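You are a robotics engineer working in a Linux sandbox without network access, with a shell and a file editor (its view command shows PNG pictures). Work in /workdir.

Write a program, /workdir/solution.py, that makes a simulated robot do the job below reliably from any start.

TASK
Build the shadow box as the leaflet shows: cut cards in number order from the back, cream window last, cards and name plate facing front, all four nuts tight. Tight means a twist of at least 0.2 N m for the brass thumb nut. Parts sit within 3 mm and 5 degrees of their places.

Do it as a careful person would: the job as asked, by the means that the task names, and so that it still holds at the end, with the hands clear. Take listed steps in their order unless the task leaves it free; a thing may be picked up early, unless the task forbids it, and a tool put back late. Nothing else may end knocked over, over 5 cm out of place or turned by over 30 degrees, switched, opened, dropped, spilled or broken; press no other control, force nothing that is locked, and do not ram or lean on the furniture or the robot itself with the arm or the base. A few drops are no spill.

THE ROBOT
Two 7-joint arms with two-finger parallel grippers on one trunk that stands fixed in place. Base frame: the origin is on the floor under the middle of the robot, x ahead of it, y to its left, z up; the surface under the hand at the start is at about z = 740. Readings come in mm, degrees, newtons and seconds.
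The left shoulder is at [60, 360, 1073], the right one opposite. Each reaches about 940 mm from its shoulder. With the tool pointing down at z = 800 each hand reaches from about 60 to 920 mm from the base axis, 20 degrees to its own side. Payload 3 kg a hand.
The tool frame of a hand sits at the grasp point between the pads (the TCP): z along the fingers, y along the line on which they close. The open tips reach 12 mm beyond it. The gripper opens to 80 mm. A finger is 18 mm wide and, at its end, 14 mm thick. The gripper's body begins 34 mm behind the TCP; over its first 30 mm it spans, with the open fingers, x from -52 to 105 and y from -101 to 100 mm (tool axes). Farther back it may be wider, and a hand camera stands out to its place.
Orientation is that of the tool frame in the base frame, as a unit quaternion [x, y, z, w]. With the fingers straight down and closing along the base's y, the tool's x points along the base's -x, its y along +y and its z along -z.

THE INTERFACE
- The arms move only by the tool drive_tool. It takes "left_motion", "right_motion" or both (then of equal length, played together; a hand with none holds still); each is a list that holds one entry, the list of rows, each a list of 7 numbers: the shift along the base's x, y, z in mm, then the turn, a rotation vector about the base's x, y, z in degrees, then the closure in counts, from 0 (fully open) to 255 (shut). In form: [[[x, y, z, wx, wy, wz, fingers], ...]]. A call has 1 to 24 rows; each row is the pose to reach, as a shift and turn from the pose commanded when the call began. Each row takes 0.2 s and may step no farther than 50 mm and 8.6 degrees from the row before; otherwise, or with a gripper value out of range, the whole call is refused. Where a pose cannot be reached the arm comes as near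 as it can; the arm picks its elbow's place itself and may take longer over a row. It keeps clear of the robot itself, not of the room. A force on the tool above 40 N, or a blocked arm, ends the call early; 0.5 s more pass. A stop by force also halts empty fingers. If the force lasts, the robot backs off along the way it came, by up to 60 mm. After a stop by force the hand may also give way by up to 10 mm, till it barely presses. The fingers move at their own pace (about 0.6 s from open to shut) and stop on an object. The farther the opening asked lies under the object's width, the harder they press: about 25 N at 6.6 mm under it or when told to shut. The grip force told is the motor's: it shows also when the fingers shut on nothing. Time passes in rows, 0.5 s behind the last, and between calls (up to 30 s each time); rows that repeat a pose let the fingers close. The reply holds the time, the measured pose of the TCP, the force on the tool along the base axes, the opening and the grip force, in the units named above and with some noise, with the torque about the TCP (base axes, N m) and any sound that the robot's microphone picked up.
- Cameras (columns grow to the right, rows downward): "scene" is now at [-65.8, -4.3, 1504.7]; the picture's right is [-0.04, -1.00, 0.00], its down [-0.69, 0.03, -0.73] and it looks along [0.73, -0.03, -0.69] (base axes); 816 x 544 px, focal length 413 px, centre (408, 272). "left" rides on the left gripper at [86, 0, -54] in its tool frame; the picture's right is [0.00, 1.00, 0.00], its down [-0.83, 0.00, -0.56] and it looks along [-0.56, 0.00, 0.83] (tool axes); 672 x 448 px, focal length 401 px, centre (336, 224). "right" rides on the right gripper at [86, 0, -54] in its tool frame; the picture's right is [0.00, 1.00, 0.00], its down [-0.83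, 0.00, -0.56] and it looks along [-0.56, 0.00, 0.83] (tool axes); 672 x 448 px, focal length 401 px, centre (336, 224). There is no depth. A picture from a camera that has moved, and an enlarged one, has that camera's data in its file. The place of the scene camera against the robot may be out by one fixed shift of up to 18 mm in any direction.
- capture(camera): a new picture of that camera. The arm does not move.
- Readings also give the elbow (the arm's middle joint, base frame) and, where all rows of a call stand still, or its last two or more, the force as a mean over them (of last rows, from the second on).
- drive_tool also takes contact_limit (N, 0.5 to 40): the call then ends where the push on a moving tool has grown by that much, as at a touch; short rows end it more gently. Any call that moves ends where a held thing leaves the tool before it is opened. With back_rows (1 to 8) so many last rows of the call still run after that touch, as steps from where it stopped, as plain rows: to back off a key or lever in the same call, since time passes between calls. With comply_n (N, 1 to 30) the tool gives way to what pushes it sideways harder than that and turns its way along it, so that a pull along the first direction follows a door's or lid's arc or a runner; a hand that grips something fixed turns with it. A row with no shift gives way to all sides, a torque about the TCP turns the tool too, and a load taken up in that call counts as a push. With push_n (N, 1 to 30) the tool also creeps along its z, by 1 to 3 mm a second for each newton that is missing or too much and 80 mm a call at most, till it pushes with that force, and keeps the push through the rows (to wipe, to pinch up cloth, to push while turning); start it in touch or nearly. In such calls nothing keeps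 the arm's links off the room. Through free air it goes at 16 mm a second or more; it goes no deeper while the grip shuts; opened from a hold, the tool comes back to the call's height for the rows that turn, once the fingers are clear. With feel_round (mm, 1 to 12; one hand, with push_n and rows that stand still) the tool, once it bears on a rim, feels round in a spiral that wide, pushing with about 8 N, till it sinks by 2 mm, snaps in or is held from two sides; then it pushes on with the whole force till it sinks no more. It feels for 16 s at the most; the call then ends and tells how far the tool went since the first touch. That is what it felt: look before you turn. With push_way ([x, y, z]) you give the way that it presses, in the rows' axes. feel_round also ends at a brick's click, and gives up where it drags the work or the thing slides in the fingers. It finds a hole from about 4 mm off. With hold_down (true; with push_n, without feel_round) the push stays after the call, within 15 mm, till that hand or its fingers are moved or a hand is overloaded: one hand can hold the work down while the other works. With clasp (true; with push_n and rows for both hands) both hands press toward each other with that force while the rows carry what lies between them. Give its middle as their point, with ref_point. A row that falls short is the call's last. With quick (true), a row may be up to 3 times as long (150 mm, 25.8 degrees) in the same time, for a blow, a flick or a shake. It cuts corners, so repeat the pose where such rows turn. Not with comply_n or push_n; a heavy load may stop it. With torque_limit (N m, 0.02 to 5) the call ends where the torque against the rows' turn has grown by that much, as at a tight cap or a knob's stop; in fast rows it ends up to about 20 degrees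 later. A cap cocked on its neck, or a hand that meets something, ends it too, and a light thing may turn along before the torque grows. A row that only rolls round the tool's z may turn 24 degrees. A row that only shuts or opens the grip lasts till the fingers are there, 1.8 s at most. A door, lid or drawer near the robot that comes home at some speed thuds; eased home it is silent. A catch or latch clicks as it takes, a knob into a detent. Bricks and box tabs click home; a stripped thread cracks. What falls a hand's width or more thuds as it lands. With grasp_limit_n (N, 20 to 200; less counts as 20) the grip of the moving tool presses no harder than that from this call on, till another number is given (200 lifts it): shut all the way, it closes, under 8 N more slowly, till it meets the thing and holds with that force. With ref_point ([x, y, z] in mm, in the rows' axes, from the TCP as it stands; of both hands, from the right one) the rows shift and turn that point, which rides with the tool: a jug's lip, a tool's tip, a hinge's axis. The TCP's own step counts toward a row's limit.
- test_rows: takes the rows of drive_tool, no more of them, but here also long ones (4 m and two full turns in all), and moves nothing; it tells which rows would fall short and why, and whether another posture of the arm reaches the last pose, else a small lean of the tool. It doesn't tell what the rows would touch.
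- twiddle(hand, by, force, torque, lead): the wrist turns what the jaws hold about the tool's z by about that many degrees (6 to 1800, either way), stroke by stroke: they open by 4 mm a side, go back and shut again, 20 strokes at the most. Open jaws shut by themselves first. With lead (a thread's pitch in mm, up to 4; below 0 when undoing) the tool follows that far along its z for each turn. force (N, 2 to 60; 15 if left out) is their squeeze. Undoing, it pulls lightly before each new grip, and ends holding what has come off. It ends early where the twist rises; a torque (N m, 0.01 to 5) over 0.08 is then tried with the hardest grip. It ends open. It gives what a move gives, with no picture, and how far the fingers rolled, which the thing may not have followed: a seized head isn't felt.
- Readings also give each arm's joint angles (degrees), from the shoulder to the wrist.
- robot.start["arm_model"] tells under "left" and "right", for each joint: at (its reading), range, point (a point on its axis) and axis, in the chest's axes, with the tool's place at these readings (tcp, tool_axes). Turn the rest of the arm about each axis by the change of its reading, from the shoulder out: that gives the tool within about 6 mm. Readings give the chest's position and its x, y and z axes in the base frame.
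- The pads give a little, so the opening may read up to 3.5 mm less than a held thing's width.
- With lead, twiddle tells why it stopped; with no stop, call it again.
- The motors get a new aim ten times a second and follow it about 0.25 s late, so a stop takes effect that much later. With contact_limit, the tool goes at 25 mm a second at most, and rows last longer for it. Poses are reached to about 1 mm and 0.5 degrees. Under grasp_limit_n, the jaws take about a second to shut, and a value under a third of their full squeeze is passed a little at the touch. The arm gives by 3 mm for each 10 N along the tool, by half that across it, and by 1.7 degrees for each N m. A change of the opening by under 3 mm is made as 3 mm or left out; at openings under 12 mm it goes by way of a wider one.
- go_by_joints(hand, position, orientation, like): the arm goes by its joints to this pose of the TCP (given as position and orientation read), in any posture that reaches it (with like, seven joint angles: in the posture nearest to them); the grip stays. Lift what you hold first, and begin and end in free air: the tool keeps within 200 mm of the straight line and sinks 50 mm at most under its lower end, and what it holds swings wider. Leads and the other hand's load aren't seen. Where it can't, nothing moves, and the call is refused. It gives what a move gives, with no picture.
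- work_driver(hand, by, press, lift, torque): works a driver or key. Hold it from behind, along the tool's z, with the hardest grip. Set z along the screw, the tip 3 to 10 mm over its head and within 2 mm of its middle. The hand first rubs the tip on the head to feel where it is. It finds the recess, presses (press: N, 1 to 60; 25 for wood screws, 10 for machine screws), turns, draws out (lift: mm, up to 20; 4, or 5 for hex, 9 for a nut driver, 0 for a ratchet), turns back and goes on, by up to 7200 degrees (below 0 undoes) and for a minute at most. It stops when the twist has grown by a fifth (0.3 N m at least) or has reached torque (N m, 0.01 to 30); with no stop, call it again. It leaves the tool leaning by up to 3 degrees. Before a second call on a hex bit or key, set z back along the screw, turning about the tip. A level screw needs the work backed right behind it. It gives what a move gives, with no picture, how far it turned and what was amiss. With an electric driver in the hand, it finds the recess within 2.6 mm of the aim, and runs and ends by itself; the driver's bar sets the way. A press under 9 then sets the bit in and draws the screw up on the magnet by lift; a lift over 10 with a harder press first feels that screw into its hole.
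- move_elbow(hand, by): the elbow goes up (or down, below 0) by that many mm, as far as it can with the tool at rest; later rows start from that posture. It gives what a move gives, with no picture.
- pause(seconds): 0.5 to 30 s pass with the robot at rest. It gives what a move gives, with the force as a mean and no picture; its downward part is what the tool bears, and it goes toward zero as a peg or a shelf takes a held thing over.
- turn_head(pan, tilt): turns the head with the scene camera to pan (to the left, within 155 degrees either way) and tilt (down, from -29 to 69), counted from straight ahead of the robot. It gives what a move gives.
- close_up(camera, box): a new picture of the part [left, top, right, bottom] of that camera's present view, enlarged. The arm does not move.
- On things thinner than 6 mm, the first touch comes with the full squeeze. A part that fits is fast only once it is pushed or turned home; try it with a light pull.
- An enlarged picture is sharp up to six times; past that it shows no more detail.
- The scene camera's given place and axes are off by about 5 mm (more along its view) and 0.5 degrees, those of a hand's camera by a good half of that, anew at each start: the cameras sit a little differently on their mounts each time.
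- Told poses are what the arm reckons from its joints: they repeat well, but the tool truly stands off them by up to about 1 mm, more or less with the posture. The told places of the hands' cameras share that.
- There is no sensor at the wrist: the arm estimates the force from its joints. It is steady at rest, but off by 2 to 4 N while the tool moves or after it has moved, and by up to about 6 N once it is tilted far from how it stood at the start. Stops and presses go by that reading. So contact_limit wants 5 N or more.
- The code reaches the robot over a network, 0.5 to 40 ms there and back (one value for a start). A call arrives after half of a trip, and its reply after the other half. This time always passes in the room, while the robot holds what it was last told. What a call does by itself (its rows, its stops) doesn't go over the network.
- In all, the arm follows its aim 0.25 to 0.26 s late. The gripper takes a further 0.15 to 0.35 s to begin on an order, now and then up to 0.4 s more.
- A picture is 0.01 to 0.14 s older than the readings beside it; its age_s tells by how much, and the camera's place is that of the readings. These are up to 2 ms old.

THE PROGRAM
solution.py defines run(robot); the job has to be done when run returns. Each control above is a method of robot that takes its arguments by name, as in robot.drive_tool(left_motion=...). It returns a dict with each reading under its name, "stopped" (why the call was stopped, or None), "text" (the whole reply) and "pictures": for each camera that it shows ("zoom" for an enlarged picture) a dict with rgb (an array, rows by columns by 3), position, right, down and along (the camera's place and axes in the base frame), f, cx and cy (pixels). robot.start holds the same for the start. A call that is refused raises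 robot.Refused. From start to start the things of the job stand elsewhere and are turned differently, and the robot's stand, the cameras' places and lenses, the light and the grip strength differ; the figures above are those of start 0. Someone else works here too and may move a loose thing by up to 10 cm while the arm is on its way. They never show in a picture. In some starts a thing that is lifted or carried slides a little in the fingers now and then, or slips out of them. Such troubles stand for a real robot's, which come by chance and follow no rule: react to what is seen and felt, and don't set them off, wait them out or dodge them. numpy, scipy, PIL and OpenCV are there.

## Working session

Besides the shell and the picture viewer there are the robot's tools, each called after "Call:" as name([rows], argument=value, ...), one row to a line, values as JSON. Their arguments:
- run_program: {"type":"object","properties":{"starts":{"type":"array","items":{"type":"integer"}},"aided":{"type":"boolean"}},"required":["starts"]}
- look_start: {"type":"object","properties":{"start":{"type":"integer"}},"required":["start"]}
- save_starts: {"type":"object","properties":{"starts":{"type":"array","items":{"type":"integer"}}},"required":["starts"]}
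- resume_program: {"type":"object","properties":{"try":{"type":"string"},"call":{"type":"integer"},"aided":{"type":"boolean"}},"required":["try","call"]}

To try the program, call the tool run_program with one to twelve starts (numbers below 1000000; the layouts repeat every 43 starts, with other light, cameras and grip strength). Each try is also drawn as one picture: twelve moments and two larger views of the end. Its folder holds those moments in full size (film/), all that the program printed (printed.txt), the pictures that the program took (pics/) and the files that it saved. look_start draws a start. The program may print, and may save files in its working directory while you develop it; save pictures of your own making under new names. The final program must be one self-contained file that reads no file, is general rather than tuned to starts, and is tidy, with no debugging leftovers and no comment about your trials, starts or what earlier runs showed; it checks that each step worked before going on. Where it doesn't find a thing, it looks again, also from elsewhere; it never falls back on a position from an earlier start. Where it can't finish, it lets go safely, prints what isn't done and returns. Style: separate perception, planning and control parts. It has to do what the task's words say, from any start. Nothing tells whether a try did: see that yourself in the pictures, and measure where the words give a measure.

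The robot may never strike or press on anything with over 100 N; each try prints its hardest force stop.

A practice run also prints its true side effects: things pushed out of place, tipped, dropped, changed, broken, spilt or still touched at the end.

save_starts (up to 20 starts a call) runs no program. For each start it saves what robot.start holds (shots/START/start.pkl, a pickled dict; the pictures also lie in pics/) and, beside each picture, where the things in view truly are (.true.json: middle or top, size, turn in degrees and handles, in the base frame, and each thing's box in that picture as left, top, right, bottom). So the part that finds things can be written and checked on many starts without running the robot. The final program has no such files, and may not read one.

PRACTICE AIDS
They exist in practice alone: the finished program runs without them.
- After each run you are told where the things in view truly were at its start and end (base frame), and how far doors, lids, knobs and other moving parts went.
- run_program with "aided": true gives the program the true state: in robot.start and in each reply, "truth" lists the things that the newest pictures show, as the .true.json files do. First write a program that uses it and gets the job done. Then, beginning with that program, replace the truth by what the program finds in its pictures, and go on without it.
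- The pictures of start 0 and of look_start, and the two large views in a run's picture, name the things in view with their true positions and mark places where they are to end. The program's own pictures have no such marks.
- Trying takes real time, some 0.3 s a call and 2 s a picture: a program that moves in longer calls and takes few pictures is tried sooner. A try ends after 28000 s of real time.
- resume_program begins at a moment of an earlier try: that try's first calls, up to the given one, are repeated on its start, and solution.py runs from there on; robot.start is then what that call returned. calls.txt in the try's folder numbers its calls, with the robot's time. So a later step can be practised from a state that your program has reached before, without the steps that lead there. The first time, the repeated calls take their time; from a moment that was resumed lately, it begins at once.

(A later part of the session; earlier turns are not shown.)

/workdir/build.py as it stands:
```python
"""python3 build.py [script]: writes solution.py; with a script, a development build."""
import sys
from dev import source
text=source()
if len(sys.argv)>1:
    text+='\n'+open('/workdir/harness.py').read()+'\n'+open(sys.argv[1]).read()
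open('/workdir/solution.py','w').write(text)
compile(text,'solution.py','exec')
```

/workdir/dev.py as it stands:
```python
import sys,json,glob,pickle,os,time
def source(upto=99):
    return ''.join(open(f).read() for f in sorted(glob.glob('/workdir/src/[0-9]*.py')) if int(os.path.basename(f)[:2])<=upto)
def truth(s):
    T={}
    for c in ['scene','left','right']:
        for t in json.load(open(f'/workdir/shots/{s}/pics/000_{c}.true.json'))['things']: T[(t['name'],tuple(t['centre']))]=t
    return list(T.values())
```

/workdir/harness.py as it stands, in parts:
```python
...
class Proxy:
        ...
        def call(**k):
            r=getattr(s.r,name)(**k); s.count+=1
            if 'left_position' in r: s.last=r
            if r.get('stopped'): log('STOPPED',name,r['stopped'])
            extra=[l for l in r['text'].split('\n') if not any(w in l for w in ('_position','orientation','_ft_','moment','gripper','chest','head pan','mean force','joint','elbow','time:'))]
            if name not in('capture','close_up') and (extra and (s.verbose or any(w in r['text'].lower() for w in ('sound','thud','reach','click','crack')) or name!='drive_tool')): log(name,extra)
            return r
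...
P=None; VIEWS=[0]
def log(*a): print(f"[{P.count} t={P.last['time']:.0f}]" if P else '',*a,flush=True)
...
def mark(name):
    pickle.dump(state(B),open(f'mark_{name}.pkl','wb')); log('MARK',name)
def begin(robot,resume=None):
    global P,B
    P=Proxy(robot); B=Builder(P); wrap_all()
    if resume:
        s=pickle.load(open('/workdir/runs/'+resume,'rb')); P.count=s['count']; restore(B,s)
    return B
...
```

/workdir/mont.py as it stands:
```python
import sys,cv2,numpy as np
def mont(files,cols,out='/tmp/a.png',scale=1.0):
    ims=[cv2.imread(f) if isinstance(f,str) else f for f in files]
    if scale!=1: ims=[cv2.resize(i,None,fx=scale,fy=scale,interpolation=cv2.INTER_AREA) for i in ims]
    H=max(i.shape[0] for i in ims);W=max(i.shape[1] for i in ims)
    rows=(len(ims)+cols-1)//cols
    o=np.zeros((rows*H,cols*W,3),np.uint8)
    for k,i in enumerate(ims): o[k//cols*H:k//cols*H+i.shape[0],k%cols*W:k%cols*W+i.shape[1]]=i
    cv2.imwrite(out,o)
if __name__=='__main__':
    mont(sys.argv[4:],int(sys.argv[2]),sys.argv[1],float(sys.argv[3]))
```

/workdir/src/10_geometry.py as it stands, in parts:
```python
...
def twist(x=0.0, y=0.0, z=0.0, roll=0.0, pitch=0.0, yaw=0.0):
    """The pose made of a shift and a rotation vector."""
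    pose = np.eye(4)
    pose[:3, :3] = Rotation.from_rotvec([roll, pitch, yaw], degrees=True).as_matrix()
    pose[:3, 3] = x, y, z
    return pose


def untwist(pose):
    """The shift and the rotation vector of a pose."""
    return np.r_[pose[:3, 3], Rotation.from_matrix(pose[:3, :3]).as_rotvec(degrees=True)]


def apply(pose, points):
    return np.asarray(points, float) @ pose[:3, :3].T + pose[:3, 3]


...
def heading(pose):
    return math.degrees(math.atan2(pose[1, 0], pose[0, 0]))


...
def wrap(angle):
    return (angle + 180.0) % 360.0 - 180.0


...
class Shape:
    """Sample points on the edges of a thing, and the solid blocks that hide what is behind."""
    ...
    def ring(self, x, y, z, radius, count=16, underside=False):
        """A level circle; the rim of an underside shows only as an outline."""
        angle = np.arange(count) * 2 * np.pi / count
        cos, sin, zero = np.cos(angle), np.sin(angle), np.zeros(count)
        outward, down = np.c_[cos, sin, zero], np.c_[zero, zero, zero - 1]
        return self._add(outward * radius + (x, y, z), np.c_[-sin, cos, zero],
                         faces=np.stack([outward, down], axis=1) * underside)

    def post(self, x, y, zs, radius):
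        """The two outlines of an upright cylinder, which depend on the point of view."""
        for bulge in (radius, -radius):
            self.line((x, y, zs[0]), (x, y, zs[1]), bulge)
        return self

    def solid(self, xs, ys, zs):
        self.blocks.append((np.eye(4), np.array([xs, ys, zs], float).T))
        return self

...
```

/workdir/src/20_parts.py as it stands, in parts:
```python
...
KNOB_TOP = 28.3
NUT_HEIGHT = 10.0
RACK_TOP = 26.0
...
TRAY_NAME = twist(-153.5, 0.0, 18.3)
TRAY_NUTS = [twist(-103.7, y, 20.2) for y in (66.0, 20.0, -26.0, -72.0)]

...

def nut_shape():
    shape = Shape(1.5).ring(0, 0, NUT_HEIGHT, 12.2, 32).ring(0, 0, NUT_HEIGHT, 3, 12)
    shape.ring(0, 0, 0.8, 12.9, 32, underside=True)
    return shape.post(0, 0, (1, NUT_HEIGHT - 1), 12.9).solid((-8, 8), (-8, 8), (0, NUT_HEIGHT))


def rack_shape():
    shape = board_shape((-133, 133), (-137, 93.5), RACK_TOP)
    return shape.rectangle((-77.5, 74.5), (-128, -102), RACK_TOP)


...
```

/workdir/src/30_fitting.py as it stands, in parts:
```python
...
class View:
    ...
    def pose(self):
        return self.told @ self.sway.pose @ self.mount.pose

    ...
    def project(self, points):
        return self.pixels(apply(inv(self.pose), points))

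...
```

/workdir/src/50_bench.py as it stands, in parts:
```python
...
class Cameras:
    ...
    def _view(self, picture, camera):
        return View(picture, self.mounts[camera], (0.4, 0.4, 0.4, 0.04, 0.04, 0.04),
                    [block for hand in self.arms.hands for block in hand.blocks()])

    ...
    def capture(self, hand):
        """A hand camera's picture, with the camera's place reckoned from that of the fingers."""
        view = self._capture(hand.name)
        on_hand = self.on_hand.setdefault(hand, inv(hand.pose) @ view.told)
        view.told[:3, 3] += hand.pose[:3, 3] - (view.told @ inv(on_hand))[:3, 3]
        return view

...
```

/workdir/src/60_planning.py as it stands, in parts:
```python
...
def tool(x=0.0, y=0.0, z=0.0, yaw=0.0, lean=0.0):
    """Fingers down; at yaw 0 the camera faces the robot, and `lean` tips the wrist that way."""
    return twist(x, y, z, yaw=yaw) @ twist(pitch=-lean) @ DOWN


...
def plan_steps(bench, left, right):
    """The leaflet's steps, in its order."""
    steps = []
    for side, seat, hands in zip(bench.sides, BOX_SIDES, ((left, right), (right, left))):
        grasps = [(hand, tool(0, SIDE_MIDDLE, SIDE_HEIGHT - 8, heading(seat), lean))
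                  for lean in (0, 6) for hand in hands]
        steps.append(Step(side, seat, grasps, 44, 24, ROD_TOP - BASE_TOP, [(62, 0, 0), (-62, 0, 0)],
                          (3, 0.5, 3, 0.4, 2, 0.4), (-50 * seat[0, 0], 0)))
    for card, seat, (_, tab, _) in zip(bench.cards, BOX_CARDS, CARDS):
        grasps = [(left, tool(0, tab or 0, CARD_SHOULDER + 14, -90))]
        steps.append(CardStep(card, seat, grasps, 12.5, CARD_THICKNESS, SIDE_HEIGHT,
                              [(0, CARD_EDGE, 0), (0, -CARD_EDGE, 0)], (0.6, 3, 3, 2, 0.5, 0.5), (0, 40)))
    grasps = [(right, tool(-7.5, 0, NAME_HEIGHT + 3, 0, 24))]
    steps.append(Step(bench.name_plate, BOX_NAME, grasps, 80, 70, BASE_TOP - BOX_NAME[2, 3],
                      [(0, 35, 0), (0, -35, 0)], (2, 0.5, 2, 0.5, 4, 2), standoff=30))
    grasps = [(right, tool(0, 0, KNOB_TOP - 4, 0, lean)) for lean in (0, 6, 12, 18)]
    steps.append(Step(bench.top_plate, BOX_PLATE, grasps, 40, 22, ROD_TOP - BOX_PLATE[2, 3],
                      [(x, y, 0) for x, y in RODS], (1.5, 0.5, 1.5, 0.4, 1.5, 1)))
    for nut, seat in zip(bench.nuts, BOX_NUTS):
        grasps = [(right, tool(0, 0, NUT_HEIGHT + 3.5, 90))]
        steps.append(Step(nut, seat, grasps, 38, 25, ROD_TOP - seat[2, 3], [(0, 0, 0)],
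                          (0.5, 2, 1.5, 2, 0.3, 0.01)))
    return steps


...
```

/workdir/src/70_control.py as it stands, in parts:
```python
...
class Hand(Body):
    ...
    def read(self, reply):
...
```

```bash
cd /workdir; ls runs/020_start26/pics; python3 mont.py /tmp/a.png 2 1.2 $(ls runs/020_start26/pics/*zoom.png | tail -4)
```

```text
438_right.json
438_right.png
440_zoom.json
440_zoom.png
441_right.json
441_right.png
450_zoom.json
450_zoom.png
451_right.json
451_right.png
453_left.json
453_left.png
454_zoom.json
454_zoom.png
457_left.json
457_left.png
458_zoom.json
458_zoom.png
461_left.json
461_left.png
462_zoom.json
462_zoom.png
463_right.json
463_right.png
466_left.json
466_left.png
467_zoom.json
467_zoom.png
468_right.json
468_right.png
```

View /tmp/a.png

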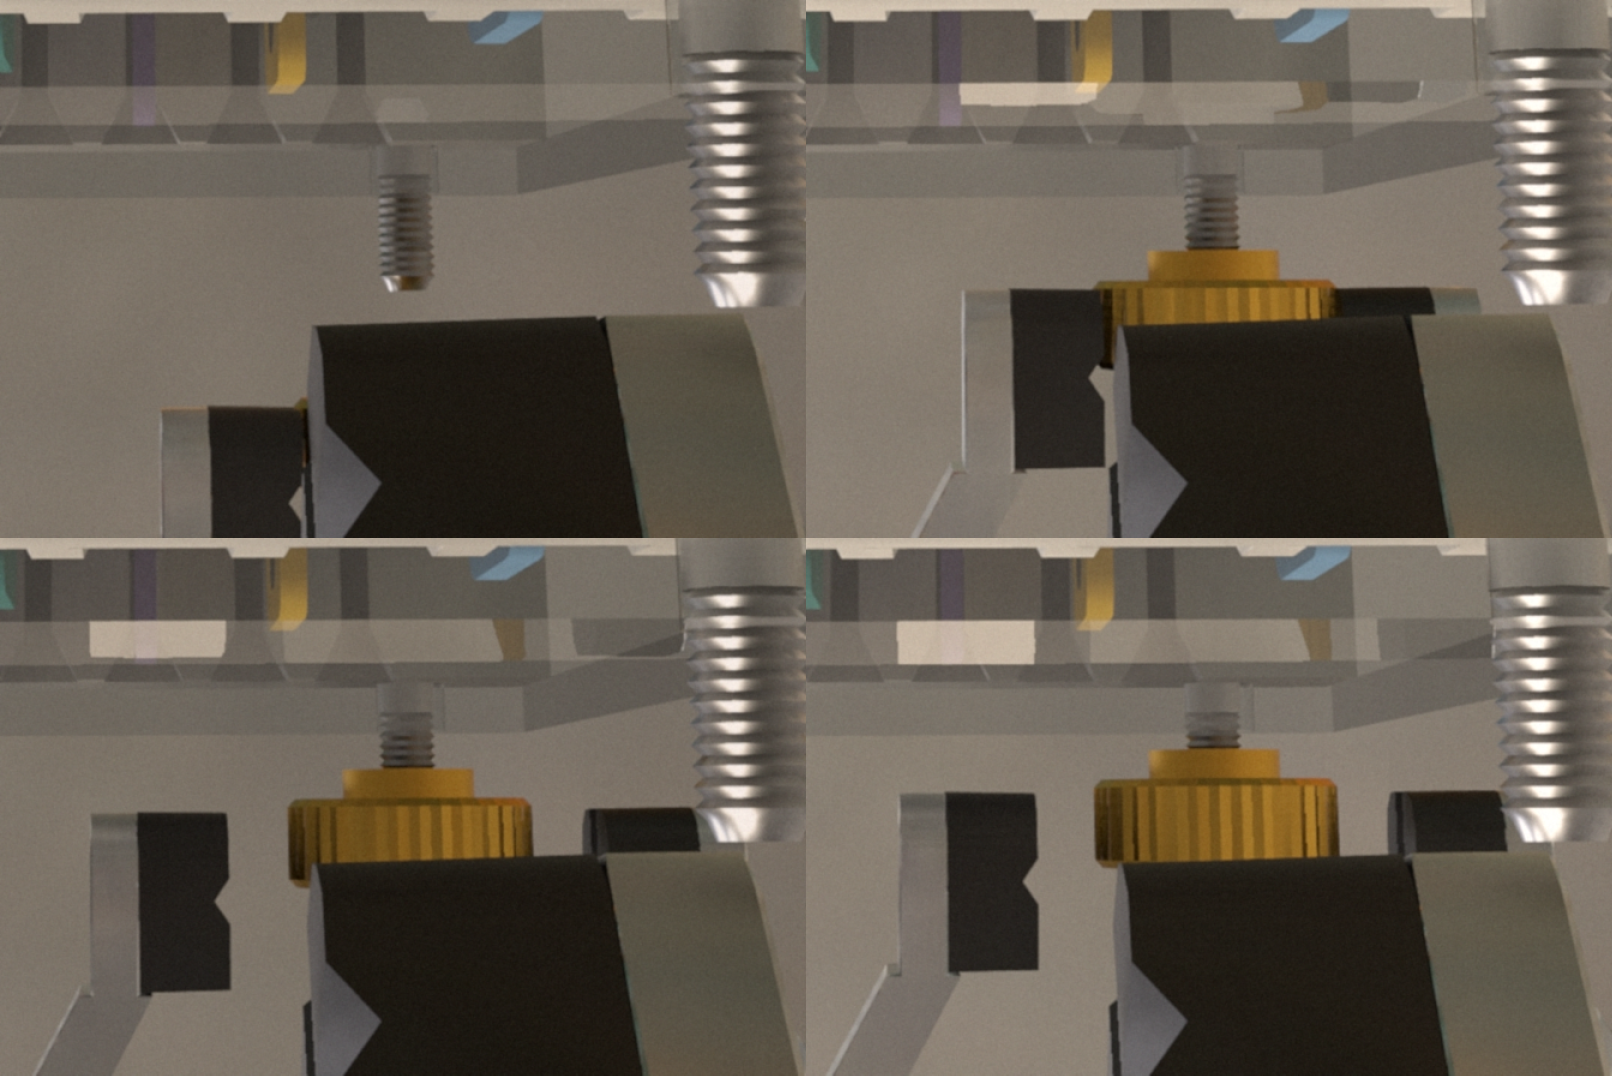

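```bash
cd /workdir; python3 - <<'EOF'
p='src/20_parts.py'; s=open(p).read()
old=s[s.index('def nut_shape'):s.index('def rack_shape')]
new='''def nut_shape():
    shape = Shape(1.5).ring(0, 0, NUT_HEIGHT, 12.2, 32).ring(0, 0, NUT_HEIGHT, 3.3, 12)
    shape.ring(0, 0, 3.7, NUT_RADIUS, 32, underside=True).post(0, 0, (4, 11), NUT_RADIUS)
    return shape.solid((-8, 8), (-8, 8), (3, NUT_HEIGHT))


'''
s=s.replace(old,new).replace('NUT_HEIGHT = 10.0','NUT_HEIGHT = 12.0\nNUT_RADIUS = 12.9').replace('twist(-103.7, y, 20.2)','twist(-103.8, y, 18.3)')
open(p,'w').write(s)
p='src/60_planning.py'; s=open(p).read()
s=s.replace('tool(0, 0, NUT_HEIGHT + 3.5, 90)','tool(0, 0, NUT_HEIGHT + 2.5, 90)')
open(p,'w').write(s)
EOF
cat > d6.py <<'EOF'
def run(robot):
    b=begin(robot,'020_start26/mark_t1440.pkl'); a=b.arms; h=a.right
    step=b.steps[16]; part=step.part
    target=b.target(step)
    def side():
        v=b.cameras.capture(a.left); c=v.project(apply(target,[(0,0,8)]))[0]
        r=P.close_up(camera='left',box=[int(c[0]-56),int(c[1]-37),int(c[0]+56),int(c[1]+38)])
        b.cameras._view(r['pictures']['zoom'],'left')
    P.verbose=True
    r=a.call('twiddle',hand='right',by=1800,lead=1.0,torque=0.25); log(untwist(h.pose),h.force); print(r['text']); print({k:v for k,v in r.items() if k not in('text','pictures','truth')})
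    side(); b.cameras.capture(h); mark('tight')
    r=a.call('twiddle',hand='right',by=360,lead=1.0,torque=0.3); log(untwist(h.pose),h.force); print(r['text'])
    side()
EOF
python3 build.py d6.py
```

```text
(no output)
```

Call:
resume_program(try="020_start26", call=415, aided=true)

```text
start 26: the program ran to its end; ended at 744 s after 7 calls; force stops 0; side effects: none; picture: runs/021_start26/film.png
truly, at the start (base frame, mm): shadow box base middle [664.0, -204.0, 814.0], turned -171.0 degrees; grooved side middle [665.0, -28.0, 808.0], turned 90.0 degrees; grooved side middle [665.0, -569.0, 814.0], turned -90.0 degrees; blue cut card middle [737.0, 87.0, 807.0], turned -90.0 degrees; yellow cut card middle [572.0, 87.0, 807.0], turned -90.0 degrees; purple cut card middle [667.0, 87.0, 807.0], turned -90.0 degrees; teal cut card middle [785.0, 87.0, 807.0], turned -90.0 degrees; beige cut card middle [620.0, 87.0, 807.0], turned -90.0 degrees; brown cut card middle [714.0, 87.0, 807.0], turned -90.0 degrees; red cut card middle [549.0, 87.0, 807.0], turned -90.0 degrees; white cut card middle [643.0, 87.0, 807.0], turned -90.0 degrees; pink cut card middle [761.0, 87.0, 807.0], turned -90.0 degrees; green cut card middle [596.0, 87.0, 808.0], turned -90.0 degrees; cream window card middle [690.0, 87.0, 808.0], turned -90.0 degrees; clear top plate middle [713.0, -438.0, 784.0], turned -90.0 degrees; brass name plate middle [560.0, -438.0, 769.0], turned -90.0 degrees
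truly, at the end (base frame, mm): shadow box base middle [504.0, -193.0, 814.0], turned -90.0 degrees; grooved side middle [513.0, -109.0, 818.0], turned 90.0 degrees; grooved side middle [512.0, -278.0, 818.0], turned -91.0 degrees; blue cut card middle [568.0, -195.0, 817.0], turned -90.0 degrees; yellow cut card middle [557.0, -195.0, 817.0], turned -90.0 degrees; purple cut card middle [546.0, -194.0, 817.0], turned -90.0 degrees; teal cut card middle [535.0, -193.0, 817.0], turned -90.0 degrees; beige cut card middle [524.0, -194.0, 817.0], turned -90.0 degrees; brown cut card middle [513.0, -194.0, 817.0], turned -90.0 degrees; red cut card middle [502.0, -192.0, 817.0], turned -90.0 degrees; white cut card middle [491.0, -193.0, 817.0], turned -90.0 degrees; pink cut card middle [480.0, -193.0, 817.0], turned -90.0 degrees; green cut card middle [469.0, -193.0, 817.0], turned -90.0 degrees; cream window card middle [458.0, -193.0, 817.0], turned -90.0 degrees; clear top plate middle [513.0, -193.0, 888.0], turned -90.0 degrees; brass name plate middle [429.0, -193.0, 766.0], turned -90.0 degrees
04, 0.003]
right_ft_force: [1.0, -0.4, -1.0]
right_mean force: [1.02, -0.43, -1.0]
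right_moment: [0.11, 0.07, 0.0]
right_gripper_width: 39.8
right_gripper_force: 0.0
right_joint angles: [-0.8, 11.1, 9.3, 133.5, -2.2, 35.2, -34.1]
right_elbow: [200.9, -349.0, 1366.9]
chest position: [0.1, 0.1, 1073.0]
chest axes: [[1.0, 0.0, 0.0], [0.0, 1.0, 0.0], [0.0, 0.0, 1.0]]
head pan, tilt: [-7.9, 42.9]
fingers rolled: 756.0
strokes: 7
stopped: the twist at the wrist rose to the torque asked for
{'stopped': 'the twist at the wrist rose to the torque asked for', 'time': 708.2, 'left_position': [544.6, -60.2, 902.2], 'left_orientation': [0.665, 0.664, -0.241, 0.241], 'left_ft_force': [-1.4, -0.2, 1.5], 'left_mean force': [-1.29, -0.15, 1.56], 'left_moment': [0.2, -0.48, -0.05], 'left_gripper_width': 12.1, 'left_gripper_force': 0.0, 'left_joint angles': [19.1, 25.2, 20.3, 117.9, 61.8, 26.3, -108.2], 'left_elbow': [244.0, 265.9, 1326.0], 'right_position': [574.1, -281.0, 895.9], 'right_orientation': [-0.376, 0.927, 0.004, 0.003], 'right_ft_force': [1.0, -0.4, -1.0], 'right_mean force': [1.02, -0.43, -1.0], 'right_moment': [0.11, 0.07, 0.0], 'right_gripper_width': 39.8, 'right_gripper_force': 0.0, 'right_joint angles': [-0.8, 11.1, 9.3, 133.5, -2.2, 35.2, -34.1], 'right_elbow': [200.9, -349.0, 1366.9], 'chest position': [0.1, 0.1, 1073.0], 'chest axes': [[1.0, 0.0, 0.0], [0.0, 1.0, 0.0], [0.0, 0.0, 1.0]], 'head pan, tilt': [-7.9, 42.9], 'fingers rolled': 756.0, 'strokes': 7}
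[419 t=708] MARK tight
[420 t=744] twiddle ['fingers rolled: 360.0', 'strokes: 4']
[420 t=744] [ 574.4  -280.5   895.8   -68.46  166.22    0.9 ] [ 0.1  1.7 -0.3]
time: 743.7
left_position: [544.6, -60.2, 902.2]
left_orientation: [0.665, 0.664, -0.241, 0.241]
left_ft_force: [-0.6, -0.7, 1.6]
left_mean force: [-0.55, -0.64, 1.7]
left_moment: [-0.03, -0.2, 0.08]
left_gripper_width: 12.1
left_gripper_force: 0.1
left_joint angles: [19.1, 25.2, 20.3, 117.9, 61.8, 26.3, -108.2]
left_elbow: [244.0, 265.9, 1326.0]
right_position: [574.4, -280.5, 895.8]
right_orientation: [-0.381, 0.925, 0.005, 0.002]
right_ft_force: [0.1, 1.7, -0.3]
right_mean force: [0.03, 1.66, -0.4]
right_moment: [-0.19, 0.13, -0.14]
right_gripper_width: 39.1
right_gripper_force: 0.0
right_joint angles: [-0.3, 11.3, 8.9, 133.3, -1.8, 35.5, -35.0]
right_elbow: [201.9, -348.2, 1367.2]
chest position: [0.1, 0.1, 1073.0]
chest axes: [[1.0, 0.0, 0.0], [0.0, 1.0, 0.0], [0.0, 0.0, 1.0]]
head pan, tilt: [-7.9, 42.9]
fingers rolled: 360.0
strokes: 4
```

```bash
cd /workdir; python3 mont.py /tmp/a.png 2 1 $(ls runs/021_start26/pics/*zoom.png | tail -2) $(ls runs/021_start26/pics/*right.png | tail -1); cat > d6.py <<'EOF'
def run(robot):
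    b=begin(robot,'021_start26/mark_tight.pkl'); a=b.arms; h=a.right
    P.verbose=True
    def roll(d,c):
        r=a.call('drive_tool',right_motion=[[[0,0,0,0,0,-d,c]]*3]); 
        log(d,round(heading(h.pose),1),h.pose[:3,3],r['right_moment'],r['right_ft_force'],r['right_gripper_width'],r['right_gripper_force'])
    c=int(255*(1-39/80))
    for d in (-5,-5,3,3,3,3): roll(d,c)
    roll(0,255); roll(0,255); roll(0,255)
    for i in range(14):
        roll(3,255)
    r=P.capture(camera='scene'); print([ (t['centre'],t['yaw']) for t in r['truth'] if 'base' in t['name']])
    roll(0,c); roll(0,c)
EOF
python3 build.py d6.py
```

```text
(no output)
```

View /tmp/a.png

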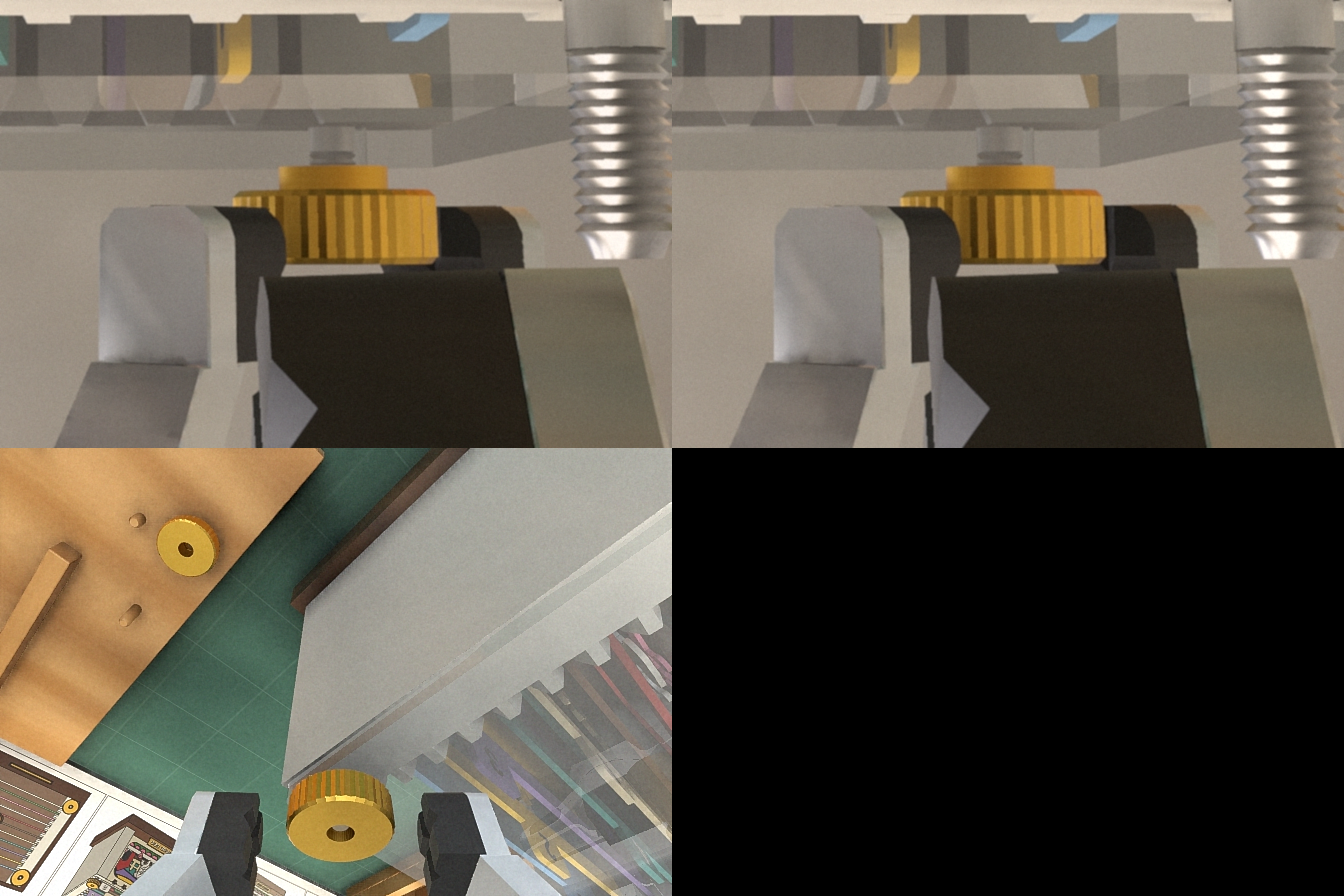

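Call:
resume_program(try="021_start26", call=419, aided=true)

```text
start 26: the program ran to its end; ended at 737 s after 26 calls; force stops 0; side effects: none; picture: runs/022_start26/film.png
truly, at the start (base frame, mm): shadow box base middle [664.0, -204.0, 814.0], turned -171.0 degrees; grooved side middle [665.0, -28.0, 808.0], turned 90.0 degrees; grooved side middle [665.0, -569.0, 814.0], turned -90.0 degrees; blue cut card middle [737.0, 87.0, 807.0], turned -90.0 degrees; yellow cut card middle [572.0, 87.0, 807.0], turned -90.0 degrees; purple cut card middle [667.0, 87.0, 807.0], turned -90.0 degrees; teal cut card middle [785.0, 87.0, 807.0], turned -90.0 degrees; beige cut card middle [620.0, 87.0, 807.0], turned -90.0 degrees; brown cut card middle [714.0, 87.0, 807.0], turned -90.0 degrees; red cut card middle [549.0, 87.0, 807.0], turned -90.0 degrees; white cut card middle [643.0, 87.0, 807.0], turned -90.0 degrees; pink cut card middle [761.0, 87.0, 807.0], turned -90.0 degrees; green cut card middle [596.0, 87.0, 808.0], turned -90.0 degrees; cream window card middle [690.0, 87.0, 808.0], turned -90.0 degrees; clear top plate middle [713.0, -438.0, 784.0], turned -90.0 degrees; brass name plate middle [560.0, -438.0, 769.0], turned -90.0 degrees
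truly, at the end (base frame, mm): shadow box base middle [505.0, -193.0, 814.0], turned -90.0 degrees; grooved side middle [514.0, -109.0, 818.0], turned 90.0 degrees; grooved side middle [513.0, -277.0, 818.0], turned -90.0 degrees; blue cut card middle [568.0, -195.0, 817.0], turned -90.0 degrees; yellow cut card middle [557.0, -194.0, 817.0], turned -90.0 degrees; purple cut card middle [546.0, -194.0, 817.0], turned -90.0 degrees; teal cut card middle [535.0, -193.0, 817.0], turned -90.0 degrees; beige cut card middle [524.0, -194.0, 817.0], turned -90.0 degrees; brown cut card middle [513.0, -194.0, 817.0], turned -90.0 degrees; red cut card middle [502.0, -192.0, 817.0], turned -90.0 degrees; white cut card middle [491.0, -193.0, 817.0], turned -90.0 degrees; pink cut card middle [480.0, -193.0, 817.0], turned -90.0 degrees; green cut card middle [469.0, -193.0, 817.0], turned -90.0 degrees; cream window card middle [458.0, -193.0, 817.0], turned -90.0 degrees; clear top plate middle [513.0, -193.0, 888.0], turned -90.0 degrees; brass name plate middle [429.0, -193.0, 766.0], turned -90.0 degrees
[420 t=710] -5 -130.9 [ 574.  -280.7  895.8] [-0.03, 0.28, 0.02] [1.4, 0.9, -0.6] 39.8 0.1
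[421 t=711] -5 -125.9 [ 573.9 -280.9  895.9] [-0.19, 0.15, -0.07] [1.4, 1.8, -1.0] 39.8 0.1
[422 t=712] 3 -128.8 [ 573.9 -280.8  895.9] [-0.04, 0.08, -0.06] [0.1, 1.1, -1.2] 39.8 0.1
[423 t=713] 3 -131.8 [ 574.  -280.9  895.9] [-0.15, 0.12, -0.15] [0.1, 0.9, 1.1] 39.8 0.1
[424 t=714] 3 -135.0 [ 574.  -281.   895.9] [-0.15, 0.3, 0.04] [1.8, 1.1, -0.7] 39.8 0.0
[425 t=715] 3 -137.8 [ 574.  -281.   895.9] [-0.1, 0.22, -0.1] [1.1, 0.5, 0.0] 39.8 0.0
[426 t=717] 0 -137.8 [ 573.9 -280.9  896.1] [-0.19, 0.12, -0.07] [0.1, 1.1, 0.0] 24.5 32.6
[427 t=718] 0 -137.8 [ 573.9 -280.9  896.1] [-0.18, 0.14, -0.07] [0.1, 1.1, 0.3] 24.3 32.5
[428 t=719] 0 -137.8 [ 573.9 -281.   896.1] [-0.2, 0.15, -0.06] [0.1, 1.4, 0.2] 24.3 33.1
[429 t=720] 3 -140.7 [ 574.  -281.1  896.8] [-0.03, 0.0, 0.01] [-1.1, 1.3, 0.8] 24.3 32.7
[430 t=721] 3 -143.6 [ 574.1 -281.   896.9] [-0.02, 0.22, 0.0] [1.0, 1.1, 2.1] 24.3 33.0
[431 t=722] 3 -146.8 [ 574.1 -281.1  896.9] [-0.33, 0.09, -0.01] [1.9, 1.5, 1.6] 24.3 33.1
[432 t=724] 3 -149.9 [ 573.9 -281.1  897. ] [-0.12, 0.37, 0.11] [1.5, 1.8, 3.2] 24.5 33.3
[433 t=725] 3 -152.5 [ 573.8 -281.2  897. ] [0.01, 0.19, 0.05] [1.0, 0.8, 2.5] 24.5 33.1
[434 t=726] 3 -155.3 [ 573.8 -281.1  897. ] [-0.31, -0.08, -0.03] [0.0, 1.1, 1.2] 24.5 33.0
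[435 t=727] 3 -158.6 [ 573.9 -281.1  897. ] [0.04, 0.13, 0.21] [-0.2, 0.7, 1.9] 24.7 32.7
[436 t=728] 3 -161.2 [ 573.9 -281.   897. ] [0.11, 0.14, 0.07] [1.0, 0.0, 2.2] 24.7 33.3
[437 t=729] 3 -164.5 [ 573.8 -281.   897. ] [-0.16, 0.19, 0.17] [0.5, 2.5, 2.6] 24.7 32.5
[438 t=730] 3 -167.7 [ 573.7 -281.1  897. ] [-0.27, 0.13, -0.07] [0.1, 1.1, 1.9] 24.8 32.9
[439 t=732] 3 -170.7 [ 573.7 -281.   897. ] [-0.22, 0.15, -0.06] [1.6, 0.7, 1.4] 24.7 33.0
[440 t=733] 3 -173.7 [ 573.6 -281.   897. ] [-0.19, 0.25, -0.19] [1.5, 0.0, 2.9] 24.7 33.0
[441 t=734] 3 -176.7 [ 573.6 -281.   897. ] [-0.05, 0.11, 0.08] [0.5, 1.6, 1.9] 24.7 33.3
[442 t=735] 3 -179.7 [ 573.6 -281.   897. ] [-0.18, 0.14, -0.09] [0.3, 1.8, 2.8] 24.5 32.9
[([505.0, -193.0, 814.0], -90.0)]
[444 t=736] 0 -179.7 [ 573.9 -281.1  895.6] [0.02, 0.3, 0.02] [1.5, 0.0, -0.2] 39.4 0.1
[445 t=737] 0 -179.7 [ 573.9 -281.1  895.7] [0.01, 0.3, 0.01] [1.5, 0.1, -0.2] 39.4 0.0
```

```bash
cd /workdir; cat > d6.py <<'EOF'
def run(robot):
    b=begin(robot,'021_start26/mark_tight.pkl'); a=b.arms; h=a.right
    def roll(d,c,n=10,**k):
        h0=heading(h.pose)
        r=a.call('drive_tool',right_motion=[[[0,0,0,0,0,-d*(i+1)/n,c] for i in range(n)]],**k); 
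        log(d,k,'turned',round(wrap(h0-heading(h.pose)),1),h.pose[:3,3],r['right_moment'],r['right_ft_force'],r['right_gripper_width'],r['right_gripper_force'])
    def pic(): P.close_up(camera='right',box=[256,310,424,422])
    c=int(255*(1-39/80))
    roll(-160,c)
    for t in (0.1,0.15,0.2,0.25,0.3): roll(20,c,torque_limit=t)
    roll(wrap(heading(h.pose)-20),c)
    roll(0,255,2); roll(0,255,2); pic()
    for t in (0.2,0.3,0.3,0.4,0.4,0.5,0.6,0.8):
        roll(20,255,torque_limit=t); pic()
    r=P.capture(camera='scene'); print([ (t['centre'],t['yaw']) for t in r['truth'] if 'base' in t['name']])
    roll(0,c,2)
EOF
python3 build.py d6.py
```

```text
(no output)
```

Call:
resume_program(try="021_start26", call=419, aided=true)

```text
start 26: the program ran to its end; ended at 748 s after 28 calls; force stops 0; side effects: none; picture: runs/023_start26/film.png
truly, at the start (base frame, mm): shadow box base middle [664.0, -204.0, 814.0], turned -171.0 degrees; grooved side middle [665.0, -28.0, 808.0], turned 90.0 degrees; grooved side middle [665.0, -569.0, 814.0], turned -90.0 degrees; blue cut card middle [737.0, 87.0, 807.0], turned -90.0 degrees; yellow cut card middle [572.0, 87.0, 807.0], turned -90.0 degrees; purple cut card middle [667.0, 87.0, 807.0], turned -90.0 degrees; teal cut card middle [785.0, 87.0, 807.0], turned -90.0 degrees; beige cut card middle [620.0, 87.0, 807.0], turned -90.0 degrees; brown cut card middle [714.0, 87.0, 807.0], turned -90.0 degrees; red cut card middle [549.0, 87.0, 807.0], turned -90.0 degrees; white cut card middle [643.0, 87.0, 807.0], turned -90.0 degrees; pink cut card middle [761.0, 87.0, 807.0], turned -90.0 degrees; green cut card middle [596.0, 87.0, 808.0], turned -90.0 degrees; cream window card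 middle [690.0, 87.0, 808.0], turned -90.0 degrees; clear top plate middle [713.0, -438.0, 784.0], turned -90.0 degrees; brass name plate middle [560.0, -438.0, 769.0], turned -90.0 degrees
truly, at the end (base frame, mm): shadow box base middle [505.0, -193.0, 814.0], turned -90.0 degrees; grooved side middle [514.0, -109.0, 818.0], turned 90.0 degrees; grooved side middle [513.0, -277.0, 818.0], turned -90.0 degrees; blue cut card middle [568.0, -195.0, 817.0], turned -90.0 degrees; yellow cut card middle [557.0, -194.0, 817.0], turned -90.0 degrees; purple cut card middle [546.0, -194.0, 817.0], turned -90.0 degrees; teal cut card middle [535.0, -193.0, 817.0], turned -90.0 degrees; beige cut card middle [524.0, -194.0, 817.0], turned -90.0 degrees; brown cut card middle [513.0, -194.0, 817.0], turned -90.0 degrees; red cut card middle [502.0, -192.0, 817.0], turned -90.0 degrees; white cut card middle [491.0, -193.0, 817.0], turned -90.0 degrees; pink cut card middle [480.0, -193.0, 817.0], turned -90.0 degrees; green cut card middle [469.0, -193.0, 817.0], turned -90.0 degrees; cream window card middle [458.0, -193.0, 817.0], turned -90.0 degrees; clear top plate middle [513.0, -193.0, 888.0], turned -90.0 degrees; brass name plate middle [429.0, -193.0, 766.0], turned -90.0 degrees
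0 {} turned -160.1 [ 573.7 -281.2  895.8] [-0.16, 0.23, -0.18] [1.0, 0.9, -0.8] 39.8 0.1
[421 t=712] STOPPED drive_tool stopped in row 3 (right hand): the torque grew by the amount asked; the commanded pose is now the measured one
[421 t=712] 20 {'torque_limit': 0.1} turned 1.8 [ 573.7 -281.   895.7] [-0.24, 0.21, -0.08] [1.7, 0.5, -1.7] 39.8 0.0
[422 t=715] 20 {'torque_limit': 0.15} turned 20.0 [ 573.3 -280.8  895.4] [-0.18, 0.09, -0.05] [0.2, 1.1, -0.4] 39.8 0.0
[423 t=717] 20 {'torque_limit': 0.2} turned 19.8 [ 573.4 -280.9  895.6] [-0.05, 0.19, -0.12] [1.2, 0.2, -1.8] 39.8 0.2
[424 t=720] 20 {'torque_limit': 0.25} turned 19.9 [ 573.3 -281.3  895.6] [-0.07, 0.11, -0.07] [0.9, 0.7, -0.9] 39.8 0.1
[425 t=722] 20 {'torque_limit': 0.3} turned 20.2 [ 573.4 -281.2  895.8] [-0.05, 0.18, -0.08] [0.8, 1.5, -0.4] 39.8 0.1
[426 t=725] -77.3867825209016 {} turned -77.4 [ 573.2 -280.7  895.8] [-0.16, 0.21, -0.14] [0.9, 1.0, -1.2] 39.8 0.0
[427 t=726] 0 {} turned 0.0 [ 574.1 -280.7  895.8] [0.04, 0.07, 0.02] [-0.8, 1.9, -1.1] 24.8 33.0
[428 t=727] 0 {} turned -0.0 [ 574.1 -280.7  895.8] [0.1, 0.08, 0.01] [-0.5, 1.5, -1.5] 24.8 33.1
[430 t=728] STOPPED drive_tool stopped in row 2 (right hand): the torque grew by the amount asked; the commanded pose is now the measured one
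[430 t=728] 20 {'torque_limit': 0.2} turned 0.3 [ 574.2 -280.7  895.9] [0.11, 0.21, -0.13] [0.4, 0.1, -1.3] 24.8 33.1
[432 t=729] STOPPED drive_tool stopped in row 3 (right hand): the torque grew by the amount asked; the commanded pose is now the measured one
[432 t=729] 20 {'torque_limit': 0.3} turned 1.2 [ 574.2 -280.7  895.9] [-0.08, 0.11, -0.17] [0.2, 0.8, -0.9] 25.0 33.4
[434 t=733] 20 {'torque_limit': 0.3} turned 19.4 [ 574.  -280.7  895.8] [-0.23, 0.33, 0.15] [1.7, 0.2, -0.6] 24.7 32.6
[436 t=736] 20 {'torque_limit': 0.4} turned 20.1 [ 574.  -280.7  895.7] [-0.01, 0.32, 0.18] [2.6, 0.4, 0.7] 24.8 33.3
[438 t=738] 20 {'torque_limit': 0.4} turned 20.5 [ 574.  -280.6  895.7] [-0.3, 0.24, 0.0] [1.6, 1.7, -0.9] 24.8 32.6
[440 t=742] 20 {'torque_limit': 0.5} turned 19.5 [ 574.  -280.4  895.8] [-0.31, 0.2, 0.12] [2.8, 1.3, -0.5] 24.5 32.6
[442 t=744] 20 {'torque_limit': 0.6} turned 20.1 [ 574.1 -280.3  895.8] [-0.09, 0.42, 0.06] [2.4, 0.0, -0.1] 25.0 32.8
[444 t=747] 20 {'torque_limit': 0.8} turned 20.0 [ 574.2 -280.6  895.8] [-0.24, 0.22, 0.21] [-1.2, 1.4, 1.4] 24.7 33.1
[([505.0, -193.0, 814.0], -90.0)]
[447 t=748] 0 {} turned 0.4 [ 574.2 -280.6  895.8] [-0.26, 0.27, 0.0] [1.6, 1.6, -1.1] 39.6 0.0
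```

```bash
cd /workdir; python3 mont.py /tmp/a.png 3 0.8 $(ls runs/023_start26/pics/*zoom.png | tail -9)
```

```text
(no output)
```

View /tmp/a.png

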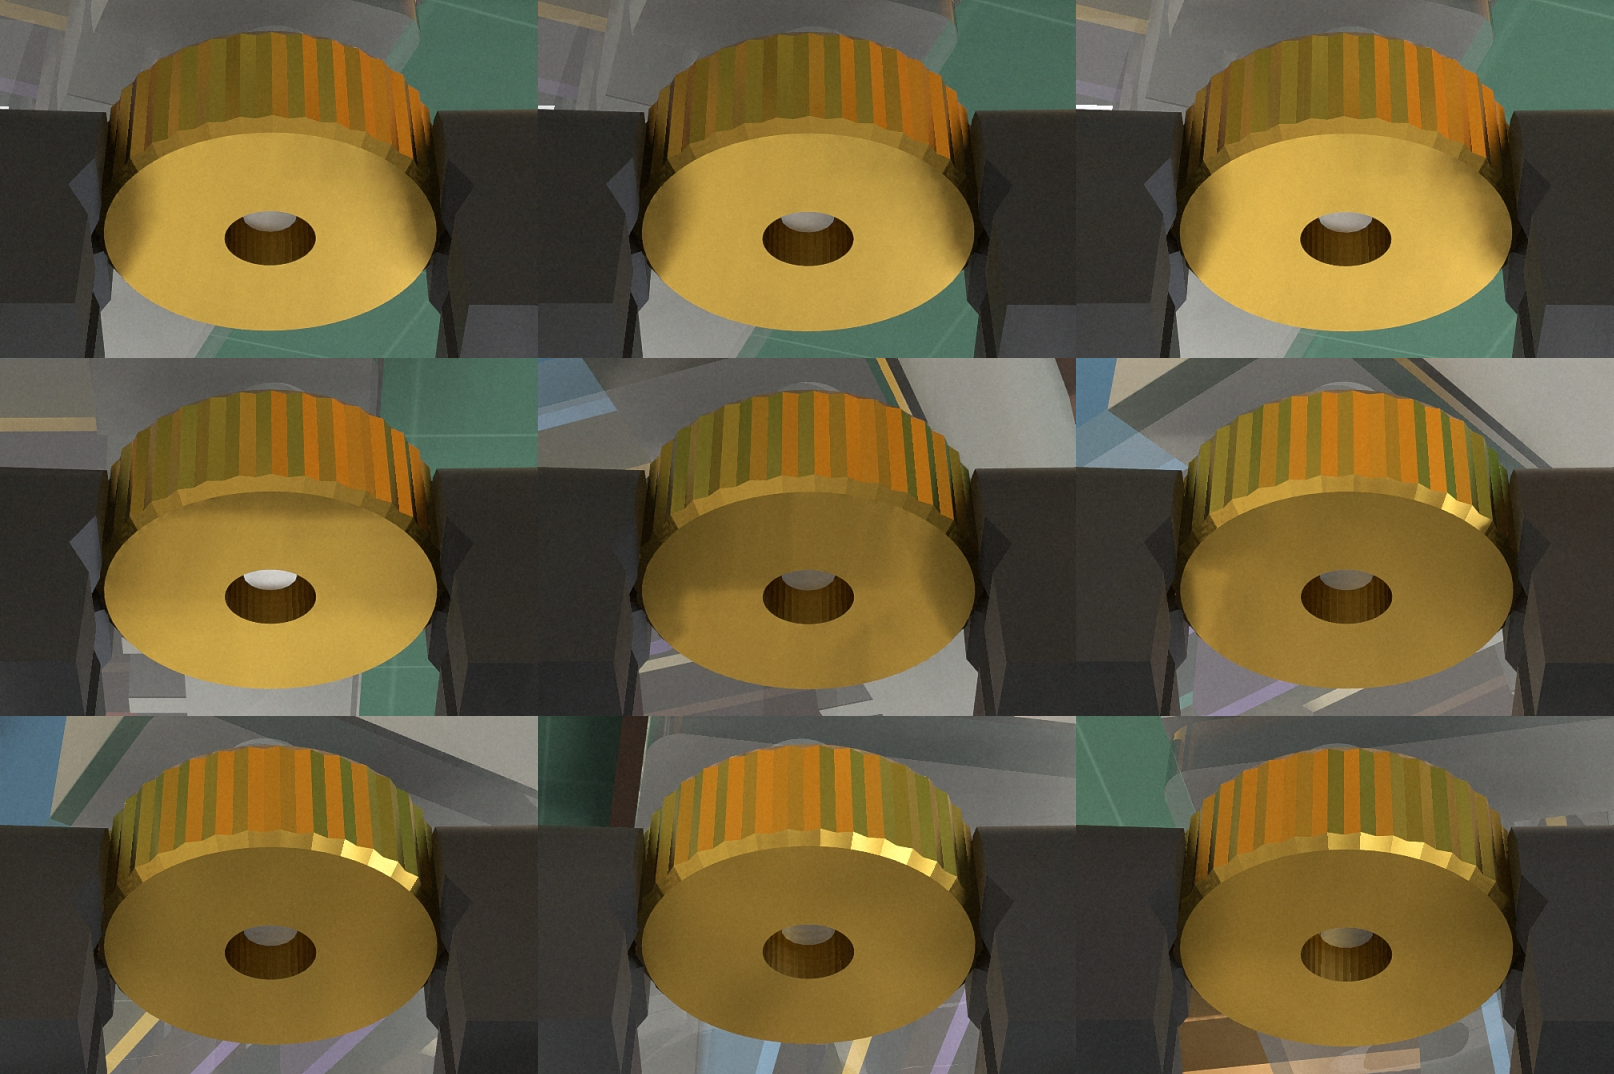

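```bash
cd /workdir; grep -h -o "gripper_force: [0-9.]*" runs/*/printed.txt | sort | uniq -c | sort -k3 -n | tail -5; cat > d6.py <<'EOF'
def run(robot):
    b=begin(robot,'021_start26/mark_tight.pkl'); a=b.arms; h=a.right
    def roll(d,c,n=10,**k):
        h0=heading(h.pose)
        r=a.call('drive_tool',right_motion=[[[0,0,0,0,0,-d*(i+1)/n,c] for i in range(n)]],**k); 
        log(d,k,'turned',round(wrap(h0-heading(h.pose)),1),h.pose[:3,3],r['right_moment'],r['right_gripper_width'],r['right_gripper_force'])
    def pic(): P.close_up(camera='right',box=[256,310,424,422])
    c=int(255*(1-39/80))
    roll(-200,c)
    roll(0,255,2); roll(0,255,2); pic()
    for i in range(4): roll(2,255,1); pic()
    roll(40,255,10); pic()
    for i in range(3): roll(2,255,1); pic()
    roll(120,255,12); pic()
    for i in range(3): roll(2,255,1); pic()
    for t in (0.25,0.3,0.35,0.4,0.3,0.35,0.25):
        roll(0,c,2); roll(0,255,2); roll(0,255,2)
        roll(12,255,6,torque_limit=t)
    r=P.capture(camera='scene'); print([ (t['centre'],t['yaw']) for t in r['truth'] if 'base' in t['name']])
    roll(0,c,2)
EOF
python3 build.py d6.py
```

```text
     13 gripper_force: 0.0
      6 gripper_force: 0.1
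      1 gripper_force: 24.5
      1 gripper_force: 25.3
      1 gripper_force: 33.5
```

Call:
resume_program(try="021_start26", call=419, aided=true)

```text
start 26: the program ran to its end; ended at 766 s after 58 calls; force stops 0; side effects: none; picture: runs/024_start26/film.png
truly, at the start (base frame, mm): shadow box base middle [664.0, -204.0, 814.0], turned -171.0 degrees; grooved side middle [665.0, -28.0, 808.0], turned 90.0 degrees; grooved side middle [665.0, -569.0, 814.0], turned -90.0 degrees; blue cut card middle [737.0, 87.0, 807.0], turned -90.0 degrees; yellow cut card middle [572.0, 87.0, 807.0], turned -90.0 degrees; purple cut card middle [667.0, 87.0, 807.0], turned -90.0 degrees; teal cut card middle [785.0, 87.0, 807.0], turned -90.0 degrees; beige cut card middle [620.0, 87.0, 807.0], turned -90.0 degrees; brown cut card middle [714.0, 87.0, 807.0], turned -90.0 degrees; red cut card middle [549.0, 87.0, 807.0], turned -90.0 degrees; white cut card middle [643.0, 87.0, 807.0], turned -90.0 degrees; pink cut card middle [761.0, 87.0, 807.0], turned -90.0 degrees; green cut card middle [596.0, 87.0, 808.0], turned -90.0 degrees; cream window card middle [690.0, 87.0, 808.0], turned -90.0 degrees; clear top plate middle [713.0, -438.0, 784.0], turned -90.0 degrees; brass name plate middle [560.0, -438.0, 769.0], turned -90.0 degrees
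truly, at the end (base frame, mm): shadow box base middle [505.0, -193.0, 814.0], turned -90.0 degrees; grooved side middle [514.0, -109.0, 818.0], turned 90.0 degrees; grooved side middle [513.0, -277.0, 818.0], turned -90.0 degrees; blue cut card middle [568.0, -195.0, 817.0], turned -90.0 degrees; yellow cut card middle [557.0, -195.0, 817.0], turned -90.0 degrees; purple cut card middle [546.0, -194.0, 817.0], turned -90.0 degrees; teal cut card middle [535.0, -193.0, 817.0], turned -90.0 degrees; beige cut card middle [524.0, -194.0, 817.0], turned -90.0 degrees; brown cut card middle [513.0, -194.0, 817.0], turned -90.0 degrees; red cut card middle [502.0, -192.0, 817.0], turned -90.0 degrees; white cut card middle [491.0, -193.0, 817.0], turned -90.0 degrees; pink cut card middle [480.0, -193.0, 817.0], turned -90.0 degrees; green cut card middle [469.0, -193.0, 817.0], turned -90.0 degrees; cream window card middle [458.0, -193.0, 817.0], turned -90.0 degrees; clear top plate middle [513.0, -193.0, 888.0], turned -90.0 degrees; brass name plate middle [429.0, -193.0, 766.0], turned -90.0 degrees
 -281.1  895.4] [-0.19, 0.34, -0.02] 24.8 32.7
[454 t=736] 0 {} turned 0.0 [ 573.9 -281.1  895.4] [-0.09, 0.35, 0.08] 24.8 33.0
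[455 t=738] STOPPED drive_tool stopped in row 3 (right hand): the torque grew by the amount asked; the commanded pose is now the measured one
[455 t=738] 12 {'torque_limit': 0.3} turned 2.8 [ 573.9 -281.   895.3] [-0.07, 0.21, 0.01] 24.8 32.5
[456 t=739] 0 {} turned 0.0 [ 574.  -281.   895.4] [-0.16, 0.14, -0.03] 38.9 0.1
[457 t=740] 0 {} turned 0.0 [ 573.9 -281.   895.4] [-0.19, 0.11, -0.07] 24.8 32.9
[458 t=741] 0 {} turned 0.0 [ 573.9 -281.   895.4] [-0.22, 0.13, -0.05] 24.8 32.7
[459 t=743] 12 {'torque_limit': 0.35} turned 11.7 [ 574.  -280.8  895.3] [-0.01, 0.15, 0.05] 25.0 33.1
[460 t=744] 0 {} turned 0.5 [ 574.  -280.8  895.4] [-0.06, 0.16, -0.07] 39.1 0.0
[461 t=746] 0 {} turned -0.0 [ 574.  -280.8  895.4] [0.0, 0.26, -0.05] 24.8 33.2
[462 t=746] 0 {} turned 0.0 [ 574.  -280.8  895.4] [-0.06, 0.11, 0.0] 24.8 32.9
[463 t=749] 12 {'torque_limit': 0.4} turned 11.2 [ 574.2 -280.7  895.3] [-0.18, -0.02, 0.02] 24.7 33.1
[464 t=750] 0 {} turned 0.5 [ 574.2 -280.7  895.3] [-0.04, 0.11, -0.14] 38.7 0.1
[465 t=752] 0 {} turned 0.0 [ 574.2 -280.6  895.4] [0.07, 0.17, -0.17] 24.7 33.1
[466 t=753] 0 {} turned 0.0 [ 574.2 -280.6  895.4] [-0.21, 0.01, -0.15] 24.7 33.0
[467 t=756] 12 {'torque_limit': 0.3} turned 12.0 [ 574.5 -280.6  895.2] [0.16, 0.3, 0.07] 24.5 32.9
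[468 t=757] 0 {} turned 0.0 [ 574.5 -280.6  895.2] [0.05, 0.22, -0.06] 39.4 0.1
[469 t=758] 0 {} turned 0.1 [ 574.5 -280.6  895.2] [0.23, 0.32, -0.11] 24.5 32.8
[470 t=759] 0 {} turned 0.0 [ 574.5 -280.6  895.2] [0.08, 0.26, -0.17] 24.5 33.0
[471 t=761] STOPPED drive_tool stopped in row 5 (right hand): the torque grew by the amount asked; the commanded pose is now the measured one
[471 t=761] 12 {'torque_limit': 0.35} turned 7.0 [ 574.2 -280.7  895.2] [-0.02, 0.06, -0.13] 24.8 32.9
[472 t=762] 0 {} turned -0.2 [ 574.1 -280.8  895.2] [-0.03, -0.04, -0.11] 38.9 0.0
[473 t=763] 0 {} turned 0.0 [ 574.1 -280.7  895.2] [-0.14, -0.06, -0.18] 24.8 32.7
[474 t=764] 0 {} turned 0.0 [ 574.1 -280.8  895.2] [0.04, 0.02, 0.04] 24.8 32.6
[475 t=765] STOPPED drive_tool stopped in row 3 (right hand): the torque grew by the amount asked; the commanded pose is now the measured one
[475 t=765] 12 {'torque_limit': 0.25} turned 1.2 [ 574.2 -280.7  895.2] [0.04, 0.19, -0.17] 24.8 32.8
[([505.0, -193.0, 814.0], -90.0)]
[477 t=766] 0 {} turned 0.0 [ 574.2 -280.7  895.2] [-0.11, 0.13, -0.12] 38.9 0.1
```

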